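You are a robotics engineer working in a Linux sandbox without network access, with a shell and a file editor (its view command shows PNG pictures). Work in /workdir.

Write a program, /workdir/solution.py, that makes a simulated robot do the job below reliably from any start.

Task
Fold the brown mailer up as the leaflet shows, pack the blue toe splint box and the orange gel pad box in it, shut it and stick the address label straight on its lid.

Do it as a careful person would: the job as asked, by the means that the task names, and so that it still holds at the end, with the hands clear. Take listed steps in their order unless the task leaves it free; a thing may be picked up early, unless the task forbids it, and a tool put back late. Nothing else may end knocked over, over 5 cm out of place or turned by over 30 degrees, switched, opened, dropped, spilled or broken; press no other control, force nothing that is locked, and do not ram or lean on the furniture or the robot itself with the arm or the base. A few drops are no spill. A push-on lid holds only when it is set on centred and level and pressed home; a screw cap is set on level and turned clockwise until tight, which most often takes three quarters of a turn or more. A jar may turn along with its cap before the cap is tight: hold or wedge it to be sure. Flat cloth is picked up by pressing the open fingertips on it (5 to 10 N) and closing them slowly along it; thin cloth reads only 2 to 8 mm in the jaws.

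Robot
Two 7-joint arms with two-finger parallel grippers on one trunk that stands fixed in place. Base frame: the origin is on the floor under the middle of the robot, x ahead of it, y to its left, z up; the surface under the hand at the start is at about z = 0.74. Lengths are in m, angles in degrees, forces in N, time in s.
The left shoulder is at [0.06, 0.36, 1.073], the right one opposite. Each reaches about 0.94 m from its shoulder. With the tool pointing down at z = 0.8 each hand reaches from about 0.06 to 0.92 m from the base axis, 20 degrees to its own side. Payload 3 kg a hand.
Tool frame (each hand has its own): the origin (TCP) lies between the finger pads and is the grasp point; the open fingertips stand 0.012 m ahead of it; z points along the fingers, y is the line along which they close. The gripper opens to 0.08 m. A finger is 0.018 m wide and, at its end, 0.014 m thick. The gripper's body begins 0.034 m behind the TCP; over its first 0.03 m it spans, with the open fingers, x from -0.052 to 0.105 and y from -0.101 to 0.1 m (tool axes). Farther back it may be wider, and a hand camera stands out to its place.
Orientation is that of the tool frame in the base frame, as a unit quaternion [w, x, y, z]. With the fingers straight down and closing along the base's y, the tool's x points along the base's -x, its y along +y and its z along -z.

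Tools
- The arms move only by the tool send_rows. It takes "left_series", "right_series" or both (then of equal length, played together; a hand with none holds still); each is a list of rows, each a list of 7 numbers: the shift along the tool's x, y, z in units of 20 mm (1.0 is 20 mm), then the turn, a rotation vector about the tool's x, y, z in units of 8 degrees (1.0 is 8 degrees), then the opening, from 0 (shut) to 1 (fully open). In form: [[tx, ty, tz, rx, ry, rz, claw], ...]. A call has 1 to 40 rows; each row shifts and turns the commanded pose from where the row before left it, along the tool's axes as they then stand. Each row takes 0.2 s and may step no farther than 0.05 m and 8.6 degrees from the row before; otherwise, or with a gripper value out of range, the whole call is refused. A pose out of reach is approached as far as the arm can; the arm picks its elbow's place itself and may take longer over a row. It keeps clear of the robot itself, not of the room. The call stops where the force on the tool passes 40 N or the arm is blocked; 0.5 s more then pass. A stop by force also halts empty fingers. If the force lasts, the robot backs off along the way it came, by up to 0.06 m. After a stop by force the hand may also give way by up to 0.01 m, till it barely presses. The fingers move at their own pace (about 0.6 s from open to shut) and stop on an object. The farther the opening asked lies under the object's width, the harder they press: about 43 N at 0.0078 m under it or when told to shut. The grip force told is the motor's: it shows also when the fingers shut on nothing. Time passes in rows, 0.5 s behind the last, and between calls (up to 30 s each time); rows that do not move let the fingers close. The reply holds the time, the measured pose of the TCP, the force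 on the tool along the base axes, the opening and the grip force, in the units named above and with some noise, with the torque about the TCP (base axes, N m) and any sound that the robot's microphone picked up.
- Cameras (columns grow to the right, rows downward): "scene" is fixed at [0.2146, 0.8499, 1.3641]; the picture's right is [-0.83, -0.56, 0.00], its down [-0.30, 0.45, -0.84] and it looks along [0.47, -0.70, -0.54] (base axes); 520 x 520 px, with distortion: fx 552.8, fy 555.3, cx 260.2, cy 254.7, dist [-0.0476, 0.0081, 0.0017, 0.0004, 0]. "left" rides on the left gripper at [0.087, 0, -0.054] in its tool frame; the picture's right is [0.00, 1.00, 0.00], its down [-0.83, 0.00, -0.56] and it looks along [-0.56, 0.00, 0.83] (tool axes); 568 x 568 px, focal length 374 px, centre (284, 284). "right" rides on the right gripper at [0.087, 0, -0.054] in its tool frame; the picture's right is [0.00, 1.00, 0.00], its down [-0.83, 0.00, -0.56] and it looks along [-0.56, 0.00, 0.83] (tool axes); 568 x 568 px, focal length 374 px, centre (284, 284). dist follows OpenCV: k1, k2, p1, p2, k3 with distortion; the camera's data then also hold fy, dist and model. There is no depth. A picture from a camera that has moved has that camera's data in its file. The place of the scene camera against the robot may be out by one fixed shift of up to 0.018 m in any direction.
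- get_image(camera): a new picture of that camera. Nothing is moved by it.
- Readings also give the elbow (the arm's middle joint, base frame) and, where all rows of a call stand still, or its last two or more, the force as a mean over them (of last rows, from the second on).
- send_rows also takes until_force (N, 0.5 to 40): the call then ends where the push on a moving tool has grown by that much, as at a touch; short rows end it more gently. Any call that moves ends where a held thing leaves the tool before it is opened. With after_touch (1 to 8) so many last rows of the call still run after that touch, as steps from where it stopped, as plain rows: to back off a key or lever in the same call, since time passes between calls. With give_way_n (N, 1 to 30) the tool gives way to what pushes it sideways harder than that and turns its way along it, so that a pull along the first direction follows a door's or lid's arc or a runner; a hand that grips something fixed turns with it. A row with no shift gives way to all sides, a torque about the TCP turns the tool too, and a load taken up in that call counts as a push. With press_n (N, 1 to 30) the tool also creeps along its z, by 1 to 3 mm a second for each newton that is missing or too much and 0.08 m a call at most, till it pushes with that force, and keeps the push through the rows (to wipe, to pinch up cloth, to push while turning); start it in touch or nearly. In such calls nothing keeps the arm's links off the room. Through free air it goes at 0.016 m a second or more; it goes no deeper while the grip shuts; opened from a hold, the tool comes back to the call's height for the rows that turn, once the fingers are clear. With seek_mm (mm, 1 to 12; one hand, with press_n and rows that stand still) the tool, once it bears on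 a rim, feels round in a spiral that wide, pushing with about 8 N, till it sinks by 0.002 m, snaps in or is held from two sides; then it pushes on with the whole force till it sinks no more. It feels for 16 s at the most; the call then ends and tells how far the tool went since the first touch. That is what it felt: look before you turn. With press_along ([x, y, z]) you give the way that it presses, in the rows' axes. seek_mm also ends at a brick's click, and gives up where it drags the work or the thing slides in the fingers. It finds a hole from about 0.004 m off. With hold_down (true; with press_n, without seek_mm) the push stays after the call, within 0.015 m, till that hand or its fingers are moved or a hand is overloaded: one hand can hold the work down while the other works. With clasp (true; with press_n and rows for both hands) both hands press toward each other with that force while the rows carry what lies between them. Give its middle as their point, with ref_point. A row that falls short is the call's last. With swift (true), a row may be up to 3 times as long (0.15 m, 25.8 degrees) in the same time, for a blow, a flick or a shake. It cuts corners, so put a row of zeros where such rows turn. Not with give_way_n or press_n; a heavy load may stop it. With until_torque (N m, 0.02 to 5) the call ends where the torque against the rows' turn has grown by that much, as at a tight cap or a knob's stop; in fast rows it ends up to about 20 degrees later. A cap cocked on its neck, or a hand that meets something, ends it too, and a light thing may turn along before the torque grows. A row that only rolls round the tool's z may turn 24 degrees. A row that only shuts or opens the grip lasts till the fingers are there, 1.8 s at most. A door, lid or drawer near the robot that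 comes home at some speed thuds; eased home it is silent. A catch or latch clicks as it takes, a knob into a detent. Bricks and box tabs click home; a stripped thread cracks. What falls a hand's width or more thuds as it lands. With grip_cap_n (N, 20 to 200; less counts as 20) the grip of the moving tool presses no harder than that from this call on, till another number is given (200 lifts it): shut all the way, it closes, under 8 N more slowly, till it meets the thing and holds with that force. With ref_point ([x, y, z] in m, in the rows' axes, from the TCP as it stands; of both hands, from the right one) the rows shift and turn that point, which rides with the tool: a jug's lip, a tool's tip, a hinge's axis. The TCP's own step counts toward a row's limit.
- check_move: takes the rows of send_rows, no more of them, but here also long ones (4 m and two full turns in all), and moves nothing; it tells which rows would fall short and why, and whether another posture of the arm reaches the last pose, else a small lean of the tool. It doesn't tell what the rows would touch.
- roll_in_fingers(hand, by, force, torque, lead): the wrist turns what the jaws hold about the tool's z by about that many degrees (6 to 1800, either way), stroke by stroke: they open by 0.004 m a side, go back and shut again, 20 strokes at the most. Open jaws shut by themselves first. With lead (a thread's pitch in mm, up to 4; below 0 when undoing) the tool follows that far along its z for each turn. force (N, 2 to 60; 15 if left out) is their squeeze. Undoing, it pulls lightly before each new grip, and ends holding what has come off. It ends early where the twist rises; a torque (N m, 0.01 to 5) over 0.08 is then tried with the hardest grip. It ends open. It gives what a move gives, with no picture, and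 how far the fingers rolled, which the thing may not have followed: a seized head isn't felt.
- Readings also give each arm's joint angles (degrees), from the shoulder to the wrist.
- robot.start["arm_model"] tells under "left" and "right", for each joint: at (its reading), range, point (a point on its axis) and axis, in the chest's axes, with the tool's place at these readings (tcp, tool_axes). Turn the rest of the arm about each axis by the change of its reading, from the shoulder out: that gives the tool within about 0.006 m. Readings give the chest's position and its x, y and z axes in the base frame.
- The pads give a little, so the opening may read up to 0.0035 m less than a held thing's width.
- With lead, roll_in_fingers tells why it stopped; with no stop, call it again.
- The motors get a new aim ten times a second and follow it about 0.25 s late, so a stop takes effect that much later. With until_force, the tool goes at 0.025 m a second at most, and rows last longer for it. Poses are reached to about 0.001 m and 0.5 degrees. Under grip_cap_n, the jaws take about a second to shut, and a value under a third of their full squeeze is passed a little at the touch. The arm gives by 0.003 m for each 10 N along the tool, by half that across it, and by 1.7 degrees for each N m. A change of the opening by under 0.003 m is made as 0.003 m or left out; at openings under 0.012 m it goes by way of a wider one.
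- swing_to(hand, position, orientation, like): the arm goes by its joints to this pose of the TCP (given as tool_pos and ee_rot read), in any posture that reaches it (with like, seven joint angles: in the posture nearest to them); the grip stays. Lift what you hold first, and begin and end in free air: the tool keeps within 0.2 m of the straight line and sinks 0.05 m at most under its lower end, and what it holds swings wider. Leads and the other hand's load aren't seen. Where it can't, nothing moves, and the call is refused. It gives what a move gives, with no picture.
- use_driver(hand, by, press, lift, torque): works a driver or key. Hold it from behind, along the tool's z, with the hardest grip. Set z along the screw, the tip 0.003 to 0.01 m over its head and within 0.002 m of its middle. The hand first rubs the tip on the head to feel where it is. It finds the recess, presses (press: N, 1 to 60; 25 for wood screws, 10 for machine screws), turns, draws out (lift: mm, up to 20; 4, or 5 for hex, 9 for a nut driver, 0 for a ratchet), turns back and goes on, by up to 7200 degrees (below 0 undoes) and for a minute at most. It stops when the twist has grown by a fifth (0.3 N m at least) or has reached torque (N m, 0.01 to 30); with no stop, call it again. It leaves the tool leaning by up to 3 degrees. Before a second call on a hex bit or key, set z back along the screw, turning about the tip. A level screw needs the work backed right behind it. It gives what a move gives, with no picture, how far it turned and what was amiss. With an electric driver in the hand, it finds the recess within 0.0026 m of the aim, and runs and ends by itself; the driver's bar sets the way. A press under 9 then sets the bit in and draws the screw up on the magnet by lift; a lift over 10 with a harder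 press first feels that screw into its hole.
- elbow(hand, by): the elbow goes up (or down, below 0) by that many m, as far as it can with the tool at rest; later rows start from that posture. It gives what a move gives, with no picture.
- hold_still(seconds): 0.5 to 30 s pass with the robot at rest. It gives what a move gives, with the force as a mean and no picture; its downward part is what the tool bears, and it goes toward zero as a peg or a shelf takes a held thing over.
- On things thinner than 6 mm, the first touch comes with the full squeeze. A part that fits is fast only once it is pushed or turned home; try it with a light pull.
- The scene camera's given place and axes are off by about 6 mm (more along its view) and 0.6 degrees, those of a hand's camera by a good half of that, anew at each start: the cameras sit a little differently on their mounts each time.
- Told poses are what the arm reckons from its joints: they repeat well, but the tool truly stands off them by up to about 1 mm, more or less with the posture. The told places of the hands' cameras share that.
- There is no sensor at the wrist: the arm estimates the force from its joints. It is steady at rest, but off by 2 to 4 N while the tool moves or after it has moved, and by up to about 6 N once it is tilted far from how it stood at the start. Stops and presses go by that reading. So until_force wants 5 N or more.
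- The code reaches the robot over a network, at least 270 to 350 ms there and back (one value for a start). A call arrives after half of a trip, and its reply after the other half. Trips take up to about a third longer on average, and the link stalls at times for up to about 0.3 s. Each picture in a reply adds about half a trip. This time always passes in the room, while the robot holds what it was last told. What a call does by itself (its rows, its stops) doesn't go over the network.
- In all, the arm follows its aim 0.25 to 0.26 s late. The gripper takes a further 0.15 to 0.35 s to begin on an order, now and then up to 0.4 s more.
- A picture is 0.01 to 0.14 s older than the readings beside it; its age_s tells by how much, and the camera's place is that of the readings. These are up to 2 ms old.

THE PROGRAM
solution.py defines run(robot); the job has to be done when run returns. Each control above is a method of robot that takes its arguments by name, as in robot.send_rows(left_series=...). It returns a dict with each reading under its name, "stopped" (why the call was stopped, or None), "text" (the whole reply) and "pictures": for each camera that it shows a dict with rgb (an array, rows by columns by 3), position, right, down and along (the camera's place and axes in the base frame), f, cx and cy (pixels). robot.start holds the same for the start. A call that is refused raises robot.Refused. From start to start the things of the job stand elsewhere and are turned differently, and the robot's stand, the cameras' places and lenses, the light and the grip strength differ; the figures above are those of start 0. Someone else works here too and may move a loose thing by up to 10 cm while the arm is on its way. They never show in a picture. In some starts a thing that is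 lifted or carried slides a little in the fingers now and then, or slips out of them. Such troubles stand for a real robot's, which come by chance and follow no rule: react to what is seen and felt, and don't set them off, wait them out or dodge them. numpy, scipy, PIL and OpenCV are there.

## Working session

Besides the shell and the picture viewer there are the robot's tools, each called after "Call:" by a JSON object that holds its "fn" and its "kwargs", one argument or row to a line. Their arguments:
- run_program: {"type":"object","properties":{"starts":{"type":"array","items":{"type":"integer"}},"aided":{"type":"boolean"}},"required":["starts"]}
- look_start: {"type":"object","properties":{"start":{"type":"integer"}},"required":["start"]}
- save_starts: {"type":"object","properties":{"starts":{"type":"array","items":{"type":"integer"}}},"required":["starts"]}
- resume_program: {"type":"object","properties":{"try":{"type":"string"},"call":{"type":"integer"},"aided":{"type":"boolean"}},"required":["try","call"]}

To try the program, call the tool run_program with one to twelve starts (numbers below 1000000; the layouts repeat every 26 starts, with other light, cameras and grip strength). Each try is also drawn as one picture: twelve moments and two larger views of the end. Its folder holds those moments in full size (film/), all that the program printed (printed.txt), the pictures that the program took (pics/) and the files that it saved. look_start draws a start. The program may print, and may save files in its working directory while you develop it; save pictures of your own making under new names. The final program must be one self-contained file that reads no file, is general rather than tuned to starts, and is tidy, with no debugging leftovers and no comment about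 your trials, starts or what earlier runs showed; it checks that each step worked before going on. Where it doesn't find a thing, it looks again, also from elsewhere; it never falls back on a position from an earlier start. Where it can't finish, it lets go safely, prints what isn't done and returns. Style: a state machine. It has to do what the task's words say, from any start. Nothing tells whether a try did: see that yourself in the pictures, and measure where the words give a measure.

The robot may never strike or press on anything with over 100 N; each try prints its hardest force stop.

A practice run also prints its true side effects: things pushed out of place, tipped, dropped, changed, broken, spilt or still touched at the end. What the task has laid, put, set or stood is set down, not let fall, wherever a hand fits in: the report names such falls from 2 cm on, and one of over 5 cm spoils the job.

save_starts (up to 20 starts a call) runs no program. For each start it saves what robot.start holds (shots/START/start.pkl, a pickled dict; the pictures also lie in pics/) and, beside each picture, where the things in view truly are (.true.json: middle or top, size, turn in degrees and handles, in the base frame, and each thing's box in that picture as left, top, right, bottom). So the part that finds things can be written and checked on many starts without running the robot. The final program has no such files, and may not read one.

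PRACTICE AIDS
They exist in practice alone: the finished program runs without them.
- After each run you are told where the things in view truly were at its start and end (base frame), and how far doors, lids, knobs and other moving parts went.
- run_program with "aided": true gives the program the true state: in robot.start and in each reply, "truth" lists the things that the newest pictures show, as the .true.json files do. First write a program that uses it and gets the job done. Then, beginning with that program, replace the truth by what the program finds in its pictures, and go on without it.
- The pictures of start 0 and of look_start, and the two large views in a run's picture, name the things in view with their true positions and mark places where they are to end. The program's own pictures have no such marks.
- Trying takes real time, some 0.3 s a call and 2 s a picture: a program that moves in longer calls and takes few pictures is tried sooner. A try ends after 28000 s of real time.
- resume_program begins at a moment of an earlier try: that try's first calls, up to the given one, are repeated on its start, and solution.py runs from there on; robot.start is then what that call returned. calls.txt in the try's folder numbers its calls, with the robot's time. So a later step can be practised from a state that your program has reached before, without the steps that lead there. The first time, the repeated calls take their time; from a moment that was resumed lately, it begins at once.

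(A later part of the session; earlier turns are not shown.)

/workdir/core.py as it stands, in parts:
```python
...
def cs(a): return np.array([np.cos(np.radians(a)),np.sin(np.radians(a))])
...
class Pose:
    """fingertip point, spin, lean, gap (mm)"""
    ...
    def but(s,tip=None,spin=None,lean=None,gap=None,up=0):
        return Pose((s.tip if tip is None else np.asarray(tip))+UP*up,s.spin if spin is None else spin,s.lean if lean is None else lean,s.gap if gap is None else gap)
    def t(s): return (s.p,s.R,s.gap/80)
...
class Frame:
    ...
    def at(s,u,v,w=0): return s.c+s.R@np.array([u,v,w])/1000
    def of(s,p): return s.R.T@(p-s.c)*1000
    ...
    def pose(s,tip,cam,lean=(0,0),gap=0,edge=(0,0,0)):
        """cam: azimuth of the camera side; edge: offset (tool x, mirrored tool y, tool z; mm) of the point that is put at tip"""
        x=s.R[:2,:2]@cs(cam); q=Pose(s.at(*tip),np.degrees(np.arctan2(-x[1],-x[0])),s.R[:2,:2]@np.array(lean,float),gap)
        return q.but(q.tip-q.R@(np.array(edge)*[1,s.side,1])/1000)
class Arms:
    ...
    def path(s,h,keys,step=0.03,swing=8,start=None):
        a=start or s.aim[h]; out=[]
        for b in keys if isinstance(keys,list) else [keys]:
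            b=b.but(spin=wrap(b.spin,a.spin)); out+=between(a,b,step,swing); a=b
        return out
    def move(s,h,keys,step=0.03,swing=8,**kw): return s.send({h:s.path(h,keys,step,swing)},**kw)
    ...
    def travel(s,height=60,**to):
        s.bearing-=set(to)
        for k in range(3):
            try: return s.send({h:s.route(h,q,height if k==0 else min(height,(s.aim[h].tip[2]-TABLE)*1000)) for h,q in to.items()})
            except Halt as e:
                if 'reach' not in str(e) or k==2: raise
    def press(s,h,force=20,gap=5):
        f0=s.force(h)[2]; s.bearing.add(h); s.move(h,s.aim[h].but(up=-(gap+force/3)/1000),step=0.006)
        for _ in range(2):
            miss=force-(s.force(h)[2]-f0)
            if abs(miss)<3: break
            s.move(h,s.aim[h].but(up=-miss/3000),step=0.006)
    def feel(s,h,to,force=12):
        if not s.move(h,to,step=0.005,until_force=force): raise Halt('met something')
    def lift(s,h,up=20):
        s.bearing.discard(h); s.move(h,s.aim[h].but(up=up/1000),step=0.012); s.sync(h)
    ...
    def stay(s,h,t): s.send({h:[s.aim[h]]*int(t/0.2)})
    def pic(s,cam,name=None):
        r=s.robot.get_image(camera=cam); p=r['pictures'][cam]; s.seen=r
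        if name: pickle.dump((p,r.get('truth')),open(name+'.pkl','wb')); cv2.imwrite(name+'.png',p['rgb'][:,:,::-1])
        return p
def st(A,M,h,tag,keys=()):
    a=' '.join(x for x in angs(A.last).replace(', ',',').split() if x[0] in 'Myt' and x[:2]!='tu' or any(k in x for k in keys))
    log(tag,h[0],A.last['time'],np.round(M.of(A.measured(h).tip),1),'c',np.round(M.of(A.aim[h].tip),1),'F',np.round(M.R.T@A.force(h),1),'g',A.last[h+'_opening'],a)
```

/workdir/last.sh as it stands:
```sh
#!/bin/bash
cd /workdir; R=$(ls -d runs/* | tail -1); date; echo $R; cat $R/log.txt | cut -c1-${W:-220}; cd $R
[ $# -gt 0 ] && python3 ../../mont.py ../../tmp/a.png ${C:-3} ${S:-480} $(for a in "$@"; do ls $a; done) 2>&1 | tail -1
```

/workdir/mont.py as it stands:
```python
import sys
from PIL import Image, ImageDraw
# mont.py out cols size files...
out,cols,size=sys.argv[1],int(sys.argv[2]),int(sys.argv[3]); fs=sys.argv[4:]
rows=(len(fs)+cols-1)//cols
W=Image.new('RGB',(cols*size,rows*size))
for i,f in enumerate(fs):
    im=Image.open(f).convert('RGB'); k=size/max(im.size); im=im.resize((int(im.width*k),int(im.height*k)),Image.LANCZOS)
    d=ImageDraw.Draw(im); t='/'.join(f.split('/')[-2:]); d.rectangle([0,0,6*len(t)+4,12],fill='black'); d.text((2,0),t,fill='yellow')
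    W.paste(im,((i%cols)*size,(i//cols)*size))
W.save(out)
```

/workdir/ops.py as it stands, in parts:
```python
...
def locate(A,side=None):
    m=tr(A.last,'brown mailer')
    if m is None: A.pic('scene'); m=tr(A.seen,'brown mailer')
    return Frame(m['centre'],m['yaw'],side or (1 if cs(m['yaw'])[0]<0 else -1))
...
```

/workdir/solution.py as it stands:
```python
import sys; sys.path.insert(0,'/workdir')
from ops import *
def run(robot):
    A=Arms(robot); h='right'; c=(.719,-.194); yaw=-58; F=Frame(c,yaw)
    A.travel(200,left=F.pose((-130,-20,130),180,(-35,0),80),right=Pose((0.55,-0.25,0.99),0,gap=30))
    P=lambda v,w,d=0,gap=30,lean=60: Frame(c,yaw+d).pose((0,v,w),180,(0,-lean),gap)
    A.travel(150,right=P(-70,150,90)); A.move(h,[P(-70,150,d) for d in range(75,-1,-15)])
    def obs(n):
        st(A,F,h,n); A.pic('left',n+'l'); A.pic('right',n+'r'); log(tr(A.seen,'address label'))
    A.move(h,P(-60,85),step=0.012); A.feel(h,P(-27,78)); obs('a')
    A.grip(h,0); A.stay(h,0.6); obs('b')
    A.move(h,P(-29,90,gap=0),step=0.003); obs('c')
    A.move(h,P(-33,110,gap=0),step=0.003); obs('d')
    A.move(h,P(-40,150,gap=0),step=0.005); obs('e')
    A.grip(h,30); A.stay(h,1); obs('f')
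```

Call:
{"fn": "run_program", "kwargs": {
  "starts": [9],
  "aided": true
}}

```text
start 9: the program crashed; ended at 9 s after 4 calls; force stops 0; side effects: none; picture: runs/063_start9/film.png
truly, at the start (base frame, m): brown mailer middle [0.536, 0.162, 0.741], turned -81.0 degrees; blue toe splint box middle [0.604, 0.457, 0.749], turned 46.0 degrees; brown mailer inside top [0.54, 0.163, 0.743], turned -81.0 degrees; orange gel pad box middle [0.804, 0.395, 0.748], turned 15.0 degrees; address label middle [0.719, -0.194, 0.815], turned -58.0 degrees; brown mailer left inner wall middle [0.507, 0.351, 0.741], turned to 0.0 degrees (shut 90.0, open 0.0); brown mailer left wall top middle [0.512, 0.318, 0.741], turned to 0.0 degrees (shut 90.0, open 0.0); brown mailer left outer wall middle [0.517, 0.285, 0.741], turned to -0.0 degrees (shut 90.0, open 0.0); brown mailer left back ear middle [0.603, 0.289, 0.741], turned to 0.0 degrees (shut 90.0, open 0.0); brown mailer left front ear middle [0.434, 0.263, 0.741], turned to -0.0 degrees (shut 90.0, open 0.0); brown mailer right inner wall middle [0.565, -0.027, 0.741], turned to 0.0 degrees (shut 90.0, open 0.0); brown mailer right wall top middle [0.56, 0.006, 0.741], turned to 0.0 degrees (shut 90.0, open 0.0); brown mailer right outer wall middle [0.555, 0.04, 0.741], turned to -0.0 degrees (shut 90.0, open 0.0); brown mailer right back ear middle [0.638, 0.062, 0.741], turned to 0.0 degrees (shut 90.0, open 0.0); brown mailer left lid wing middle [0.691, 0.292, 0.741], turned to 0.0 degrees (shut 90.0, open 0.0); label feeder middle [0.755, -0.172, 0.777], turned -58.0 degrees
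truly, at the end (base frame, m): brown mailer middle [0.536, 0.162, 0.741], turned -81.0 degrees; blue toe splint box middle [0.604, 0.457, 0.749], turned 46.0 degrees; brown mailer inside top [0.54, 0.163, 0.743], turned -81.0 degrees; orange gel pad box middle [0.804, 0.395, 0.748], turned 15.0 degrees; address label middle [0.719, -0.194, 0.815], turned -58.0 degrees; label feeder middle [0.755, -0.172, 0.777], turned -58.0 degrees; brown mailer right inner wall middle [0.565, -0.027, 0.741], turned to 0.0 degrees (shut 90.0, open 0.0); brown mailer right wall top middle [0.56, 0.006, 0.741], turned to 0.0 degrees (shut 90.0, open 0.0); brown mailer right outer wall middle [0.555, 0.04, 0.741], turned to -0.0 degrees (shut 90.0, open 0.0); brown mailer right back ear middle [0.638, 0.062, 0.741], turned to 0.0 degrees (shut 90.0, open 0.0); brown mailer right lid wing middle [0.723, 0.086, 0.741], turned to 0.0 degrees (shut 90.0, open 0.0); brown mailer right front ear middle [0.469, 0.036, 0.741], turned to -0.0 degrees (shut 90.0, open 0.0); brown mailer back wall middle [0.622, 0.176, 0.741], turned to -0.0 degrees (shut 90.0, open 0.0); brown mailer lid middle [0.707, 0.189, 0.741], turned to -0.0 degrees (shut 90.0, open 0.0); brown mailer front wall middle [0.45, 0.149, 0.741], turned to 0.0 degrees (shut 90.0, open 0.0); brown mailer tuck flap middle [0.787, 0.201, 0.741], turned to -0.0 degrees (shut 90.0, open 0.0)
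truly, parts that move: brown mailer left inner wall turns from 90 (shut) to 0 (open) degrees: 0 at the start, 0 to 0 on the way, 0 at the end; brown mailer left wall top turns from 90 (shut) to 0 (open) degrees: 0 at the start, 0 to 0 on the way, 0 at the end; brown mailer left outer wall turns from 90 (shut) to 0 (open) degrees: -0 at the start, -0 to -0 on the way, -0 at the end; brown mailer left back ear turns from 90 (shut) to 0 (open) degrees: 0 at the start, 0 to 0 on the way, 0 at the end; brown mailer left front ear turns from 90 (shut) to 0 (open) degrees: -0 at the start, -0 to -0 on the way, -0 at the end; brown mailer right inner wall turns from 90 (shut) to 0 (open) degrees: 0 at the start, 0 to 0 on the way, 0 at the end; brown mailer right wall top turns from 90 (shut) to 0 (open) degrees: 0 at the start, 0 to 0 on the way, 0 at the end; brown mailer right outer wall turns from 90 (shut) to 0 (open) degrees: -0 at the start, -0 to -0 on the way, -0 at the end
Traceback (most recent call last):
  File "solution.py", line 7, in run
    A.travel(150,right=P(-70,150,90)); A.move(h,[P(-70,150,d) for d in range(75,-1,-15)])
    ~~~~~~~~^^^^^^^^^^^^^^^^^^^^^^^^^
  File "/workdir/core.py", line 88, in travel
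    try: return s.send({h:s.route(h,q,height if k==0 else min(height,(s.aim[h].tip[2]-TABLE)*1000)) for h,q in to.items()})
                ~~~~~~^^^^^^^^^^^^^^^^^^^^^^^^^^^^^^^^^^^^^^^^^^^^^^^^^^^^^^^^^^^^^^^^^^^^^^^^^^^^^^^^^^^^^^^^^^^^^^^^^^^^^
  File "/workdir/core.py", line 66, in send
    if short: raise Halt(short[0])
              ^^^^^^^^^^^^^^^^^^^^
core.Halt: right hand out of reach, approached as far as the arm can
```

```bash
cd /workdir && C=4 S=480 W=260 ./last.sh '?l.png' '?r.png'
```

```text
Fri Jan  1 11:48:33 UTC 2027
runs/063_start9
  TEXT right hand out of reach, approached as far as the arm can: row 9 (row 9: the arm is stretched; short by 0.005 m and 1.0 degrees)
  TEXT right hand out of reach, approached as far as the arm can: row 1 (row 1: the arm is stretched; short by 0.006 m and 1.0 degrees)
  TEXT right hand out of reach, approached as far as the arm can: row 1 (row 1: the arm is stretched; short by 0.005 m and 1.0 degrees)
ValueError: cannot write empty imagels: cannot access '?l.png': No such file or directory
ls: cannot access '?r.png': No such file or directory
```

```bash
cd /workdir && python3 - <<'E'
s=open('solution.py').read()
s=s.replace("A.travel(200,left=F.pose((-130,-20,130),180,(-35,0),80),right=Pose((0.55,-0.25,0.99),0,gap=30))","A.travel(200,left=Pose((0.55,0.35,0.99),0,gap=80),right=Pose((0.55,-0.25,0.99),0,gap=30))")
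s=s.replace("pose((0,v,w),180,(0,-lean),gap)","pose((0,v,w),0,(0,-lean),gap)")
s=s.replace("A.travel(150,right=P(-70,150,90)); A.move(h,[P(-70,150,d) for d in range(75,-1,-15)])","A.travel(150,right=P(-70,150,-90,lean=0)); A.move(h,[P(-70,150,d) for d in range(-90,1,15)]); A.travel(150,left=F.pose((-150,-20,105),180,(-40,0),80))")
open('solution.py','w').write(s)
E
```

```text
(no output)
```

Call:
{"fn": "run_program", "kwargs": {
  "starts": [9],
  "aided": true
}}

```text
start 9: the program ran to its end; ended at 39 s after 25 calls; force stops 0; side effects: parcel label is still touched; picture: runs/064_start9/film.png
truly, at the start (base frame, m): brown mailer middle [0.536, 0.162, 0.741], turned -81.0 degrees; blue toe splint box middle [0.604, 0.457, 0.749], turned 46.0 degrees; brown mailer inside top [0.54, 0.163, 0.743], turned -81.0 degrees; orange gel pad box middle [0.804, 0.395, 0.748], turned 15.0 degrees; address label middle [0.719, -0.194, 0.815], turned -58.0 degrees; brown mailer left inner wall middle [0.507, 0.351, 0.741], turned to 0.0 degrees (shut 90.0, open 0.0); brown mailer left wall top middle [0.512, 0.318, 0.741], turned to 0.0 degrees (shut 90.0, open 0.0); brown mailer left outer wall middle [0.517, 0.285, 0.741], turned to -0.0 degrees (shut 90.0, open 0.0); brown mailer left back ear middle [0.603, 0.289, 0.741], turned to 0.0 degrees (shut 90.0, open 0.0); brown mailer left front ear middle [0.434, 0.263, 0.741], turned to -0.0 degrees (shut 90.0, open 0.0); brown mailer right inner wall middle [0.565, -0.027, 0.741], turned to 0.0 degrees (shut 90.0, open 0.0); brown mailer right wall top middle [0.56, 0.006, 0.741], turned to 0.0 degrees (shut 90.0, open 0.0); brown mailer right outer wall middle [0.555, 0.04, 0.741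], turned to -0.0 degrees (shut 90.0, open 0.0); brown mailer right back ear middle [0.638, 0.062, 0.741], turned to 0.0 degrees (shut 90.0, open 0.0); brown mailer left lid wing middle [0.691, 0.292, 0.741], turned to 0.0 degrees (shut 90.0, open 0.0); label feeder middle [0.755, -0.172, 0.777], turned -58.0 degrees
truly, at the end (base frame, m): brown mailer middle [0.536, 0.162, 0.741], turned -81.0 degrees; blue toe splint box middle [0.604, 0.457, 0.749], turned 46.0 degrees; brown mailer inside top [0.54, 0.163, 0.743], turned -81.0 degrees; orange gel pad box middle [0.804, 0.395, 0.748], turned 15.0 degrees; address label middle [0.698, -0.208, 0.863], turned -58.0 degrees; brown mailer right inner wall middle [0.565, -0.027, 0.741], turned to 0.0 degrees (shut 90.0, open 0.0); brown mailer right wall top middle [0.56, 0.006, 0.741], turned to 0.0 degrees (shut 90.0, open 0.0); label feeder middle [0.755, -0.172, 0.777], turned -58.0 degrees; brown mailer right outer wall middle [0.555, 0.04, 0.741], turned to -0.0 degrees (shut 90.0, open 0.0); brown mailer right front ear middle [0.469, 0.036, 0.741], turned to -0.0 degrees (shut 90.0, open 0.0); brown mailer right lid wing middle [0.723, 0.086, 0.741], turned to 0.0 degrees (shut 90.0, open 0.0); brown mailer back wall middle [0.622, 0.176, 0.741], turned to -0.0 degrees (shut 90.0, open 0.0); brown mailer lid middle [0.707, 0.189, 0.741], turned to -0.0 degrees (shut 90.0, open 0.0); brown mailer front wall middle [0.45, 0.149, 0.741], turned to 0.0 degrees (shut 90.0, open 0.0); brown mailer tuck flap middle [0.787, 0.201, 0.741], turned to -0.0 degrees (shut 90.0, open 0.0); brown mailer left back ear middle [0.603, 0.289, 0.741], turned to 0.0 degrees (shut 90.0, open 0.0)
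truly, parts that move: brown mailer left inner wall turns from 90 (shut) to 0 (open) degrees: 0 at the start, 0 to 0 on the way, 0 at the end; brown mailer left wall top turns from 90 (shut) to 0 (open) degrees: 0 at the start, 0 to 0 on the way, 0 at the end; brown mailer left outer wall turns from 90 (shut) to 0 (open) degrees: -0 at the start, -0 to -0 on the way, -0 at the end; brown mailer left back ear turns from 90 (shut) to 0 (open) degrees: 0 at the start, 0 to 0 on the way, 0 at the end; brown mailer left front ear turns from 90 (shut) to 0 (open) degrees: -0 at the start, -0 to -0 on the way, -0 at the end; brown mailer right inner wall turns from 90 (shut) to 0 (open) degrees: 0 at the start, 0 to 0 on the way, 0 at the end; brown mailer right wall top turns from 90 (shut) to 0 (open) degrees: 0 at the start, 0 to 0 on the way, 0 at the end; brown mailer right outer wall turns from 90 (shut) to 0 (open) degrees: -0 at the start, -0 to -0 on the way, -0 at the end
```

```bash
cd /workdir && C=4 S=480 W=260 ./last.sh '?l.png' '?r.png'
```

```text
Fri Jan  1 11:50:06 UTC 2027
runs/064_start9
a r 19.4 [  0.  -26.2  78. ] c [  0. -27.  78.] F [-1.2 -1.1 -1. ] g 0.0299 M[0.536,0.162,0.741] y-81 t0
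{'name': 'address label', 'centre': [0.719, -0.194, 0.815], 'size': [0.06, 0.08, 0.0], 'yaw': -58.0, 'tilt': 0, 'foot_top_z': [0.815, 0.816]}
b r 23.2 [ -0.2 -25.8  80.8] c [  0. -27.  78.] F [-0.7  0.3  4.8] g 0.0002 M[0.536,0.162,0.741] y-81 t0
{'name': 'address label', 'centre': [0.717, -0.196, 0.828], 'size': [0.06, 0.08, 0.0], 'yaw': -58.0, 'tilt': 29, 'foot_top_z': [0.815, 0.841]}
c r 26.2 [  0.2 -28.   89.9] c [ -0. -29.  90.] F [-0.9 -0.1 -1.5] g 0.0002 M[0.536,0.162,0.741] y-81 t0
{'name': 'address label', 'centre': [0.717, -0.196, 0.826], 'size': [0.06, 0.08, 0.0], 'yaw': -58.0, 'tilt': 14, 'foot_top_z': [0.815, 0.838]}
d r 29.6 [  0.2 -31.9 109.9] c [  0. -33. 110.] F [-1.2 -0.6 -1. ] g 0.0002 M[0.536,0.162,0.741] y-81 t0
{'name': 'address label', 'centre': [0.711, -0.199, 0.836], 'size': [0.06, 0.08, 0.0], 'yaw': -58.0, 'tilt': 33, 'foot_top_z': [0.815, 0.857]}
e r 33.3 [  0.  -38.4 150.3] c [  0. -40. 150.] F [-1.3 -1.5 -0.6] g 0.0002 M[0.536,0.162,0.741] y-81 t0
{'name': 'address label', 'centre': [0.704, -0.204, 0.875], 'size': [0.06, 0.08, 0.0], 'yaw': -58.0, 'tilt': 35, 'foot_top_z': [0.853, 0.898]}
f r 38.0 [  0.2 -38.6 150.2] c [  0. -40. 150.] F [-1.2 -1.1 -0.6] g 0.0304 M[0.536,0.162,0.741] y-81 t0
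{'name': 'address label', 'centre': [0.698, -0.208, 0.863], 'size': [0.06, 0.08, 0.0], 'yaw': -58.0, 'tilt': 35, 'foot_top_z': [0.84, 0.885]}
```

View /workdir/tmp/a.png

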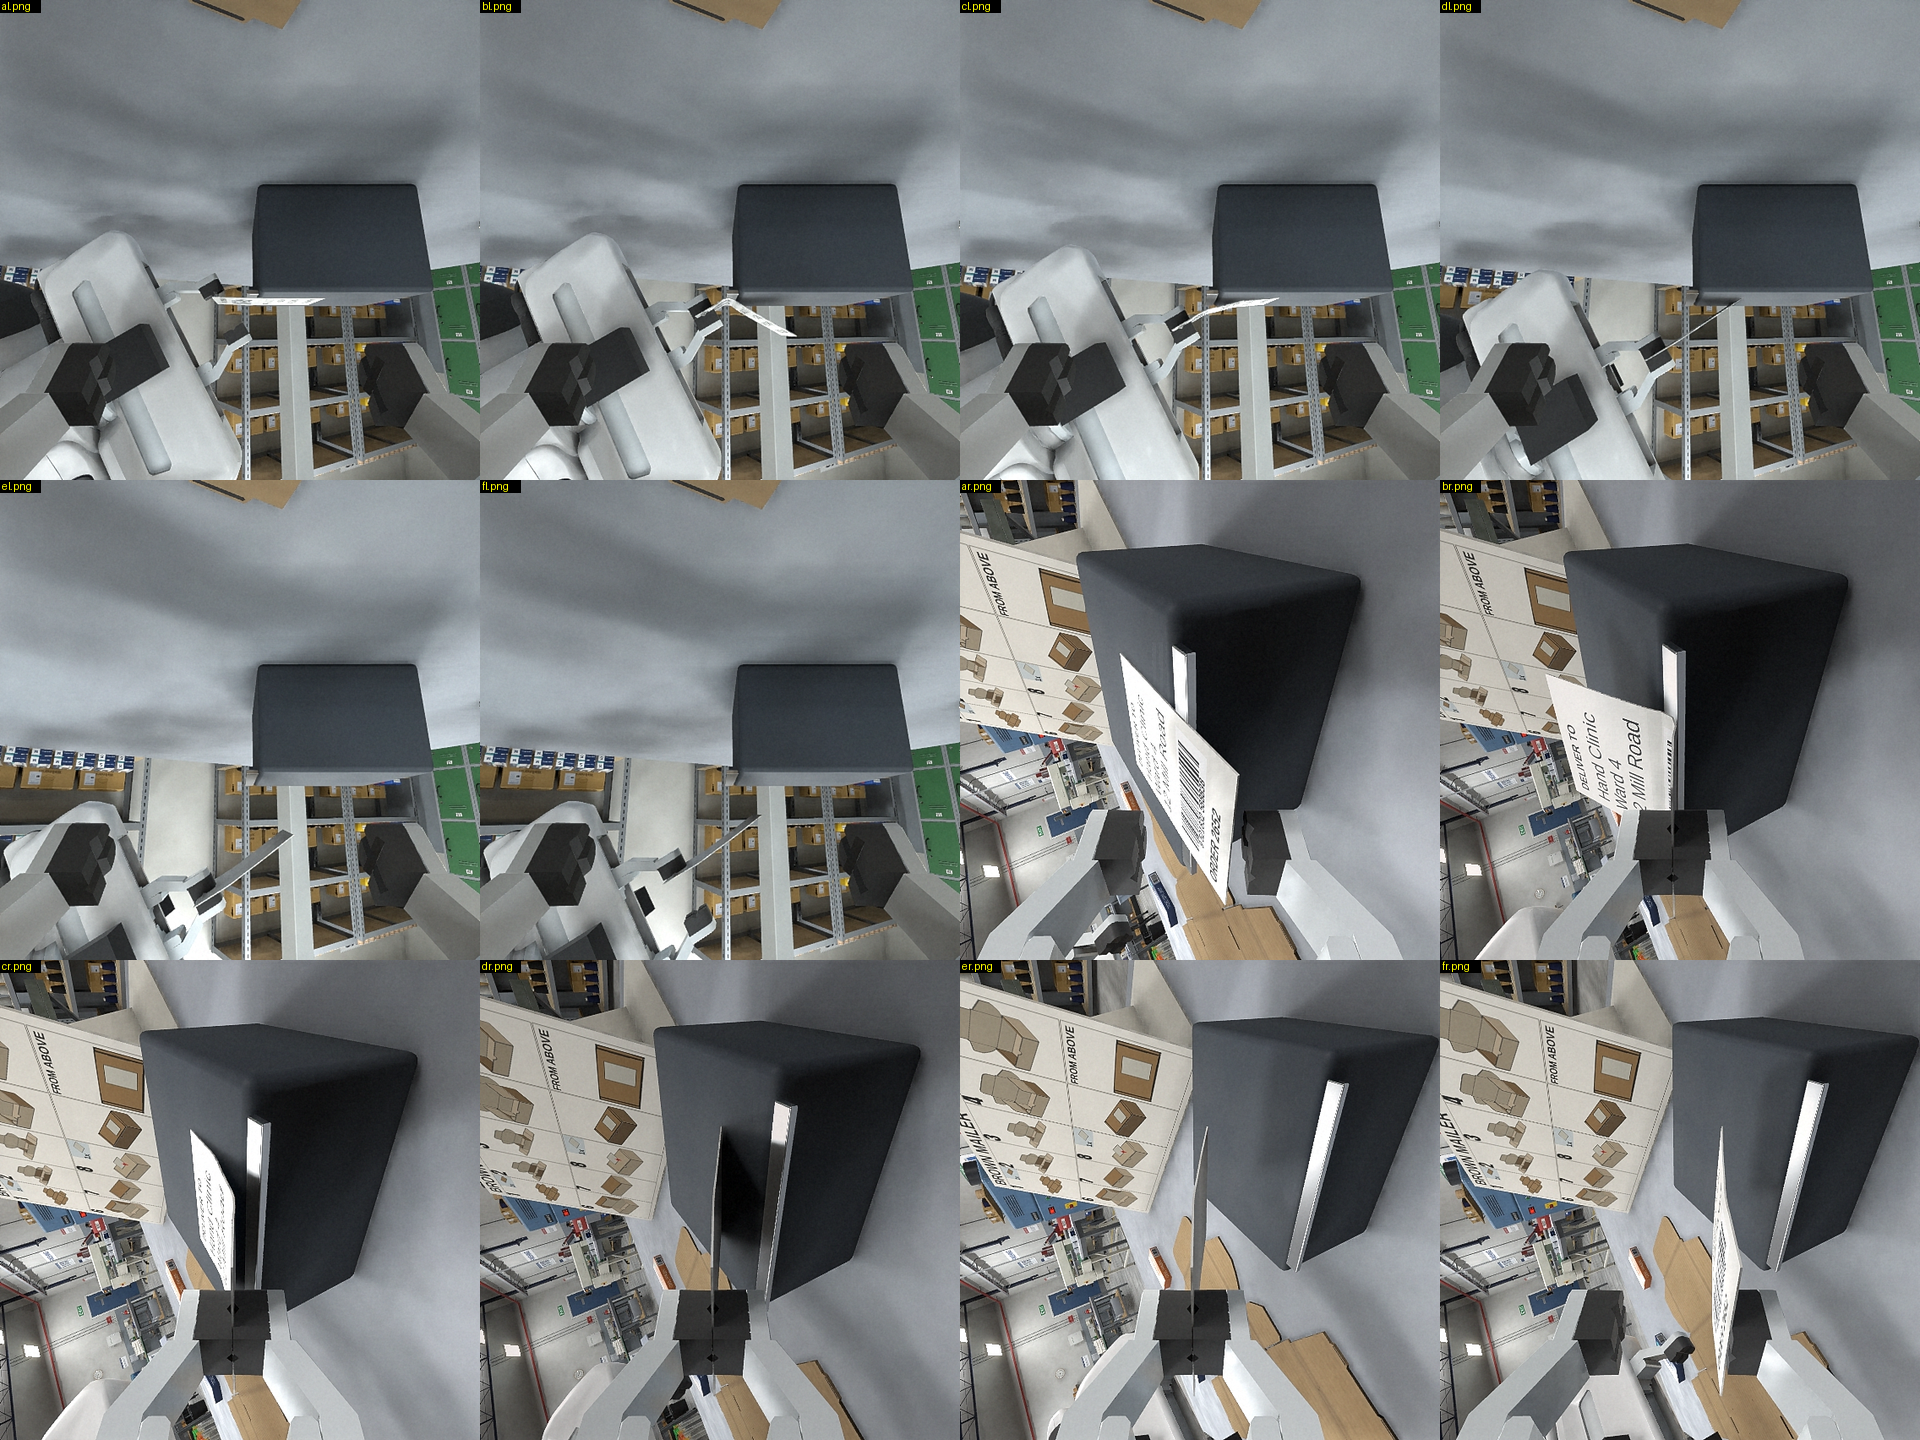

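```bash
cd /workdir && cat >> ops.py <<'E'
def tab_pose(F,v,w,cam,gap=0,swing=0,lean=60):
    """the lower pad's tip edge at (0,v,w) of F"""
    G=Frame(F.at(0,v),F.yaw+swing)
    return G.pose((0,0,w)+gap/2*np.array([0,*cs(lean)]),cam,(0,-lean),gap)
def take_label(A,F,cam=0,side=-1):
    h='right'; P=lambda v,w,gap=0,**k: tab_pose(F,v,w,cam,gap,**k)
    way=[P(-70,150,swing=side*90,lean=0)]+[P(-70,150,swing=side*d) for d in range(90,-1,-15)]
    A.travel(170,right=way[0].but(gap=30)); A.move(h,[q.but(gap=30) for q in way[1:]])
    A.move(h,P(-60,70,30),step=0.012); A.feel(h,P(-33,65,30)); A.move(h,P(-28,84),step=0.004); A.stay(h,0.6); st(A,F,h,'pinch')
    A.move(h,[P(-30,95),P(-40,120)],step=0.004); A.move(h,way[::-1]); st(A,F,h,'got')
def stick_label(A,M,cam=0):
    h='right'; P=lambda v,w,gap=0,**k: tab_pose(M,v,w,cam,gap,**k)
    def obs(n,h): st(A,M,h,n,['lid=']); A.pic('left',n+'l'); t=tr(A.seen,'address label'); log('   ',np.round(M.of(np.array(t['centre']))),t['yaw'],t['tilt'],t['foot_top_z'])
    D=lambda u,v,w,gap=0,lean=25: M.pose((u,v,w),90,(0,lean),gap,edge=(9,0,0))
    A.travel(170,right=P(-12,170,lean=0),left=D(0,130,150)); A.move(h,P(-12,150)); A.move(h,P(-12,108),step=0.01); obs('a',h)
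    A.move(h,P(-12,99),step=0.003); obs('b',h)
    A.move(h,[P(-16,89),P(-19.5,79)],step=0.003); obs('c',h)
    A.move('left',[D(0,60,90),D(0,30,70)],step=0.015); A.press('left',12,6); obs('d','left')
    A.move(h,P(-19.5,79,24),step=0.003); obs('e',h)
    for n,v in (('f',-25),('g',-31),('h',-45)): A.move(h,P(v,79,24),step=0.003); obs(n,h)
    A.move(h,[P(-70,85,24),P(-120,150,24)]); A.lift('left',15); obs('i','left')
    for v in (36,24,12,0,-12,-24,-34):
        A.move('left',D(0,v,70),step=0.01); A.press('left',12,7); st(A,M,'left',v); A.lift('left',12)
    A.move('left',D(0,-20,150,lean=0)); obs('j','left')
E
cat > solution.py <<'E'
import sys; sys.path.insert(0,'/workdir')
from ops import *
def run(robot):
    A=Arms(robot); M=locate(A,1); log(M.c,M.yaw)
    A.travel(200,left=Pose((0.55,0.35,0.94),-90,gap=0))
    take_label(A,Frame((.719,-.194),-58)); stick_label(A,M)
E
```

```text
(no output)
```

Call:
{"fn": "resume_program", "kwargs": {
  "try": "060_start9",
  "call": 270,
  "aided": true
}}

```text
start 9: the program ran to its end; ended at 810 s after 59 calls; force stops 0; side effects: none; picture: runs/065_start9/film.png
truly, at the start (base frame, m): brown mailer middle [0.536, 0.162, 0.741], turned -81.0 degrees; blue toe splint box middle [0.604, 0.457, 0.749], turned 46.0 degrees; brown mailer inside top [0.54, 0.163, 0.743], turned -81.0 degrees; orange gel pad box middle [0.804, 0.395, 0.748], turned 15.0 degrees; address label middle [0.719, -0.194, 0.815], turned -58.0 degrees; brown mailer left inner wall middle [0.507, 0.351, 0.741], turned to 0.0 degrees (shut 90.0, open 0.0); brown mailer left wall top middle [0.512, 0.318, 0.741], turned to 0.0 degrees (shut 90.0, open 0.0); brown mailer left outer wall middle [0.517, 0.285, 0.741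], turned to -0.0 degrees (shut 90.0, open 0.0); brown mailer left back ear middle [0.603, 0.289, 0.741], turned to 0.0 degrees (shut 90.0, open 0.0); brown mailer left front ear middle [0.434, 0.263, 0.741], turned to -0.0 degrees (shut 90.0, open 0.0); brown mailer right inner wall middle [0.565, -0.027, 0.741], turned to 0.0 degrees (shut 90.0, open 0.0); brown mailer right wall top middle [0.56, 0.006, 0.741], turned to 0.0 degrees (shut 90.0, open 0.0); brown mailer right outer wall middle [0.555, 0.04, 0.741], turned to -0.0 degrees (shut 90.0, open 0.0); brown mailer right back ear middle [0.638, 0.062, 0.741], turned to 0.0 degrees (shut 90.0, open 0.0); brown mailer left lid wing middle [0.691, 0.292, 0.741], turned to 0.0 degrees (shut 90.0, open 0.0); label feeder middle [0.755, -0.172, 0.777], turned -58.0 degrees
truly, at the end (base frame, m): brown mailer middle [0.524, 0.097, 0.741], turned 0.0 degrees; address label middle [0.524, 0.102, 0.802], turned 0.0 degrees; brown mailer lid middle [0.524, 0.097, 0.8], turned to 91.2 degrees (shut 90.0, open 0.0); brown mailer front wall middle [0.524, 0.04, 0.772], turned to 89.2 degrees (shut 90.0, open 0.0); brown mailer tuck flap middle [0.524, 0.043, 0.771], turned to 88.4 degrees (shut 90.0, open 0.0); brown mailer right wall top middle [0.614, 0.096, 0.803], turned to 86.2 degrees (shut 90.0, open 0.0); brown mailer left wall top middle [0.434, 0.097, 0.803], turned to 89.0 degrees (shut 90.0, open 0.0); brown mailer right lid wing middle [0.606, 0.097, 0.778], turned to 89.0 degrees (shut 90.0, open 0.0); brown mailer left lid wing middle [0.442, 0.098, 0.778], turned to 89.0 degrees (shut 90.0, open 0.0); brown mailer back wall middle [0.524, 0.153, 0.772], turned to 91.2 degrees (shut 90.0, open 0.0);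 brown mailer right inner wall middle [0.61, 0.096, 0.773], turned to 93.1 degrees (shut 90.0, open 0.0); brown mailer left inner wall middle [0.438, 0.097, 0.773], turned to 90.4 degrees (shut 90.0, open 0.0); brown mailer right outer wall middle [0.618, 0.096, 0.772], turned to 89.6 degrees (shut 90.0, open 0.0); brown mailer left outer wall middle [0.43, 0.097, 0.772], turned to 89.5 degrees (shut 90.0, open 0.0); label feeder middle [0.755, -0.172, 0.777], turned -58.0 degrees
truly, parts that move: brown mailer left inner wall turns from 90 (shut) to 0 (open) degrees: 0 at the start, 0 to 90.4 on the way, 90.4 at the end; brown mailer left wall top turns from 90 (shut) to 0 (open) degrees: 0 at the start, 0 to 89 on the way, 89 at the end; brown mailer left outer wall turns from 90 (shut) to 0 (open) degrees: -0 at the start, -0 to 89.5 on the way, 89.5 at the end; brown mailer left back ear turns from 90 (shut) to 0 (open) degrees: 0 at the start, 0 to 89.5 on the way, 89.5 at the end; brown mailer left front ear turns from 90 (shut) to 0 (open) degrees: -0 at the start, -0 to 89.5 on the way, 89.5 at the end; brown mailer right inner wall turns from 90 (shut) to 0 (open) degrees: 0 at the start, 0 to 93.1 on the way, 93.1 at the end; brown mailer right wall top turns from 90 (shut) to 0 (open) degrees: 0 at the start, 0 to 88.1 on the way, 86.2 at the end; brown mailer right outer wall turns from 90 (shut) to 0 (open) degrees: -0 at the start, -0 to 89.6 on the way, 89.6 at the end
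```

```bash
cd /workdir && C=4 S=480 W=260 ./last.sh '?l.png'
```

```text
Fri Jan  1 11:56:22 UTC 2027
runs/065_start9
[0.524 0.098 0.74 ] 0.0
pinch r 733.9 [ -0.8 -28.5  84. ] c [ -0. -28.  84.] F [-1.9 -1.7 -1.1] g 0.0004 M[0.524,0.098,0.741] y0 t0
got r 743.4 [ -0.2 -70.5 150.3] c [  0. -70. 150.] F [-1.  -1.5  1. ] g 0.0004 M[0.524,0.098,0.741] y0 t0
a r 752.8 [ -1.4 -11.8 107.8] c [  0. -12. 108.] F [ 0.3 -0.6 -1.3] g 0.0004 M[0.524,0.098,0.741] y0 t0 lid=91.2
    [ 0. 11. 92.] 0.0 35 [0.81, 0.854]
b r 755.1 [ -1.6 -11.6  99. ] c [  0. -12.  99.] F [-0.4 -0.5 -1.5] g 0.0004 M[0.524,0.098,0.741] y0 t0 lid=91.2
    [ 0. 12. 85.] 0.0 32 [0.804, 0.846]
c r 758.0 [ -1.5 -19.1  78.9] c [  0.  -19.5  79. ] F [-1.4  0.2 -2.4] g 0.0004 M[0.524,0.098,0.741] y0 t0 lid=91.2
    [ 0.  9. 75.] 0.0 14 [0.804, 0.826]
d l 762.7 [-0.1 21.5 67.5] c [ 0.  21.8 63.8] F [-0.2  1.7 11.3] g 0.0 M[0.524,0.098,0.741] y0 t0 lid=91.2
    [ 0.  8. 74.] 0.0 21 [0.802, 0.826]
e r 765.1 [ -1.3 -13.5  89.6] c [  0.  -13.5  89.4] F [-1.6  0.1 -2.1] g 0.0244 M[0.524,0.098,0.741] y0 t0 lid=91.2
    [ 0.  8. 74.] 0.0 21 [0.802, 0.826]
f r 766.9 [ -1.4 -18.7  89.9] c [  0.  -19.   89.4] F [-1.2  0.4 -1.7] g 0.0244 M[0.524,0.098,0.741] y0 t0 lid=91.2
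    [ 0.  8. 73.] 0.0 17 [0.802, 0.824]
g r 768.9 [ -1.5 -24.9  89.3] c [  0.  -25.   89.4] F [-0.8  1.2 -1.7] g 0.0244 M[0.524,0.098,0.741] y0 t0 lid=91.2
    [ 0.  7. 71.] 0.0 14 [0.802, 0.82]
h r 771.3 [ -1.8 -39.   89.9] c [  0.  -39.   89.4] F [-1.   0.6 -0.9] g 0.0244 M[0.524,0.098,0.741] y0 t0 lid=91.2
    [ 0.  5. 64.] 0.0 3 [0.802, 0.805]
i l 775.0 [-0.1 22.1 78. ] c [ 0.  21.8 78.8] F [ 0.7 -0.5  2.1] g 0.0 M[0.524,0.098,0.741] y0 t0 lid=91.3
    [ 0.  5. 62.] 0.0 2 [0.8, 0.804]
36 l 777.8 [ 0.2 27.6 67.8] c [ 0.  27.8 62.8] F [ 1.7  0.4 15.9] g 0.0 M[0.524,0.098,0.741] y0 t0
24 l 781.6 [ 0.  15.8 67.4] c [ 0.  15.8 62.8] F [-0.4  0.3 15.4] g 0.0 M[0.524,0.098,0.741] y0 t0
  sync left [-0.4  0.1 -1.8]
12 l 786.5 [-0.   3.1 66.6] c [ 0.   3.8 60.8] F [-1.7  1.6 14.8] g 0.0 M[0.524,0.097,0.741] y0 t0
0 l 791.5 [ 0.3 -8.7 66.1] c [ 0.  -8.2 61.4] F [-0.6  1.2 12.6] g 0.0 M[0.524,0.097,0.741] y0 t0
-12 l 796.4 [  0.2 -20.6  65.6] c [  0.  -20.2  60.1] F [-1.2  2.3 14.1] g 0.0 M[0.524,0.097,0.741] y0 t0
-24 l 801.2 [  0.6 -32.7  65. ] c [  0.  -32.2  60.7] F [ 0.6  1.1 12.5] g 0.0 M[0.524,0.097,0.741] y0 t0
-34 l 806.2 [  0.4 -42.7  64.6] c [  0.  -42.2  59.8] F [-1.   2.9 12. ] g 0.0 M[0.524,0.097,0.741] y0 t0
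j l 809.2 [ -0.1 -29.3 150.4] c [  0. -29. 150.] F [ 1.8 -0.2 -0.4] g 0.0 M[0.524,0.097,0.741] y0 t0 lid=91.2
    [ 0.  4. 62.] 0.0 2 [0.8, 0.804]
```

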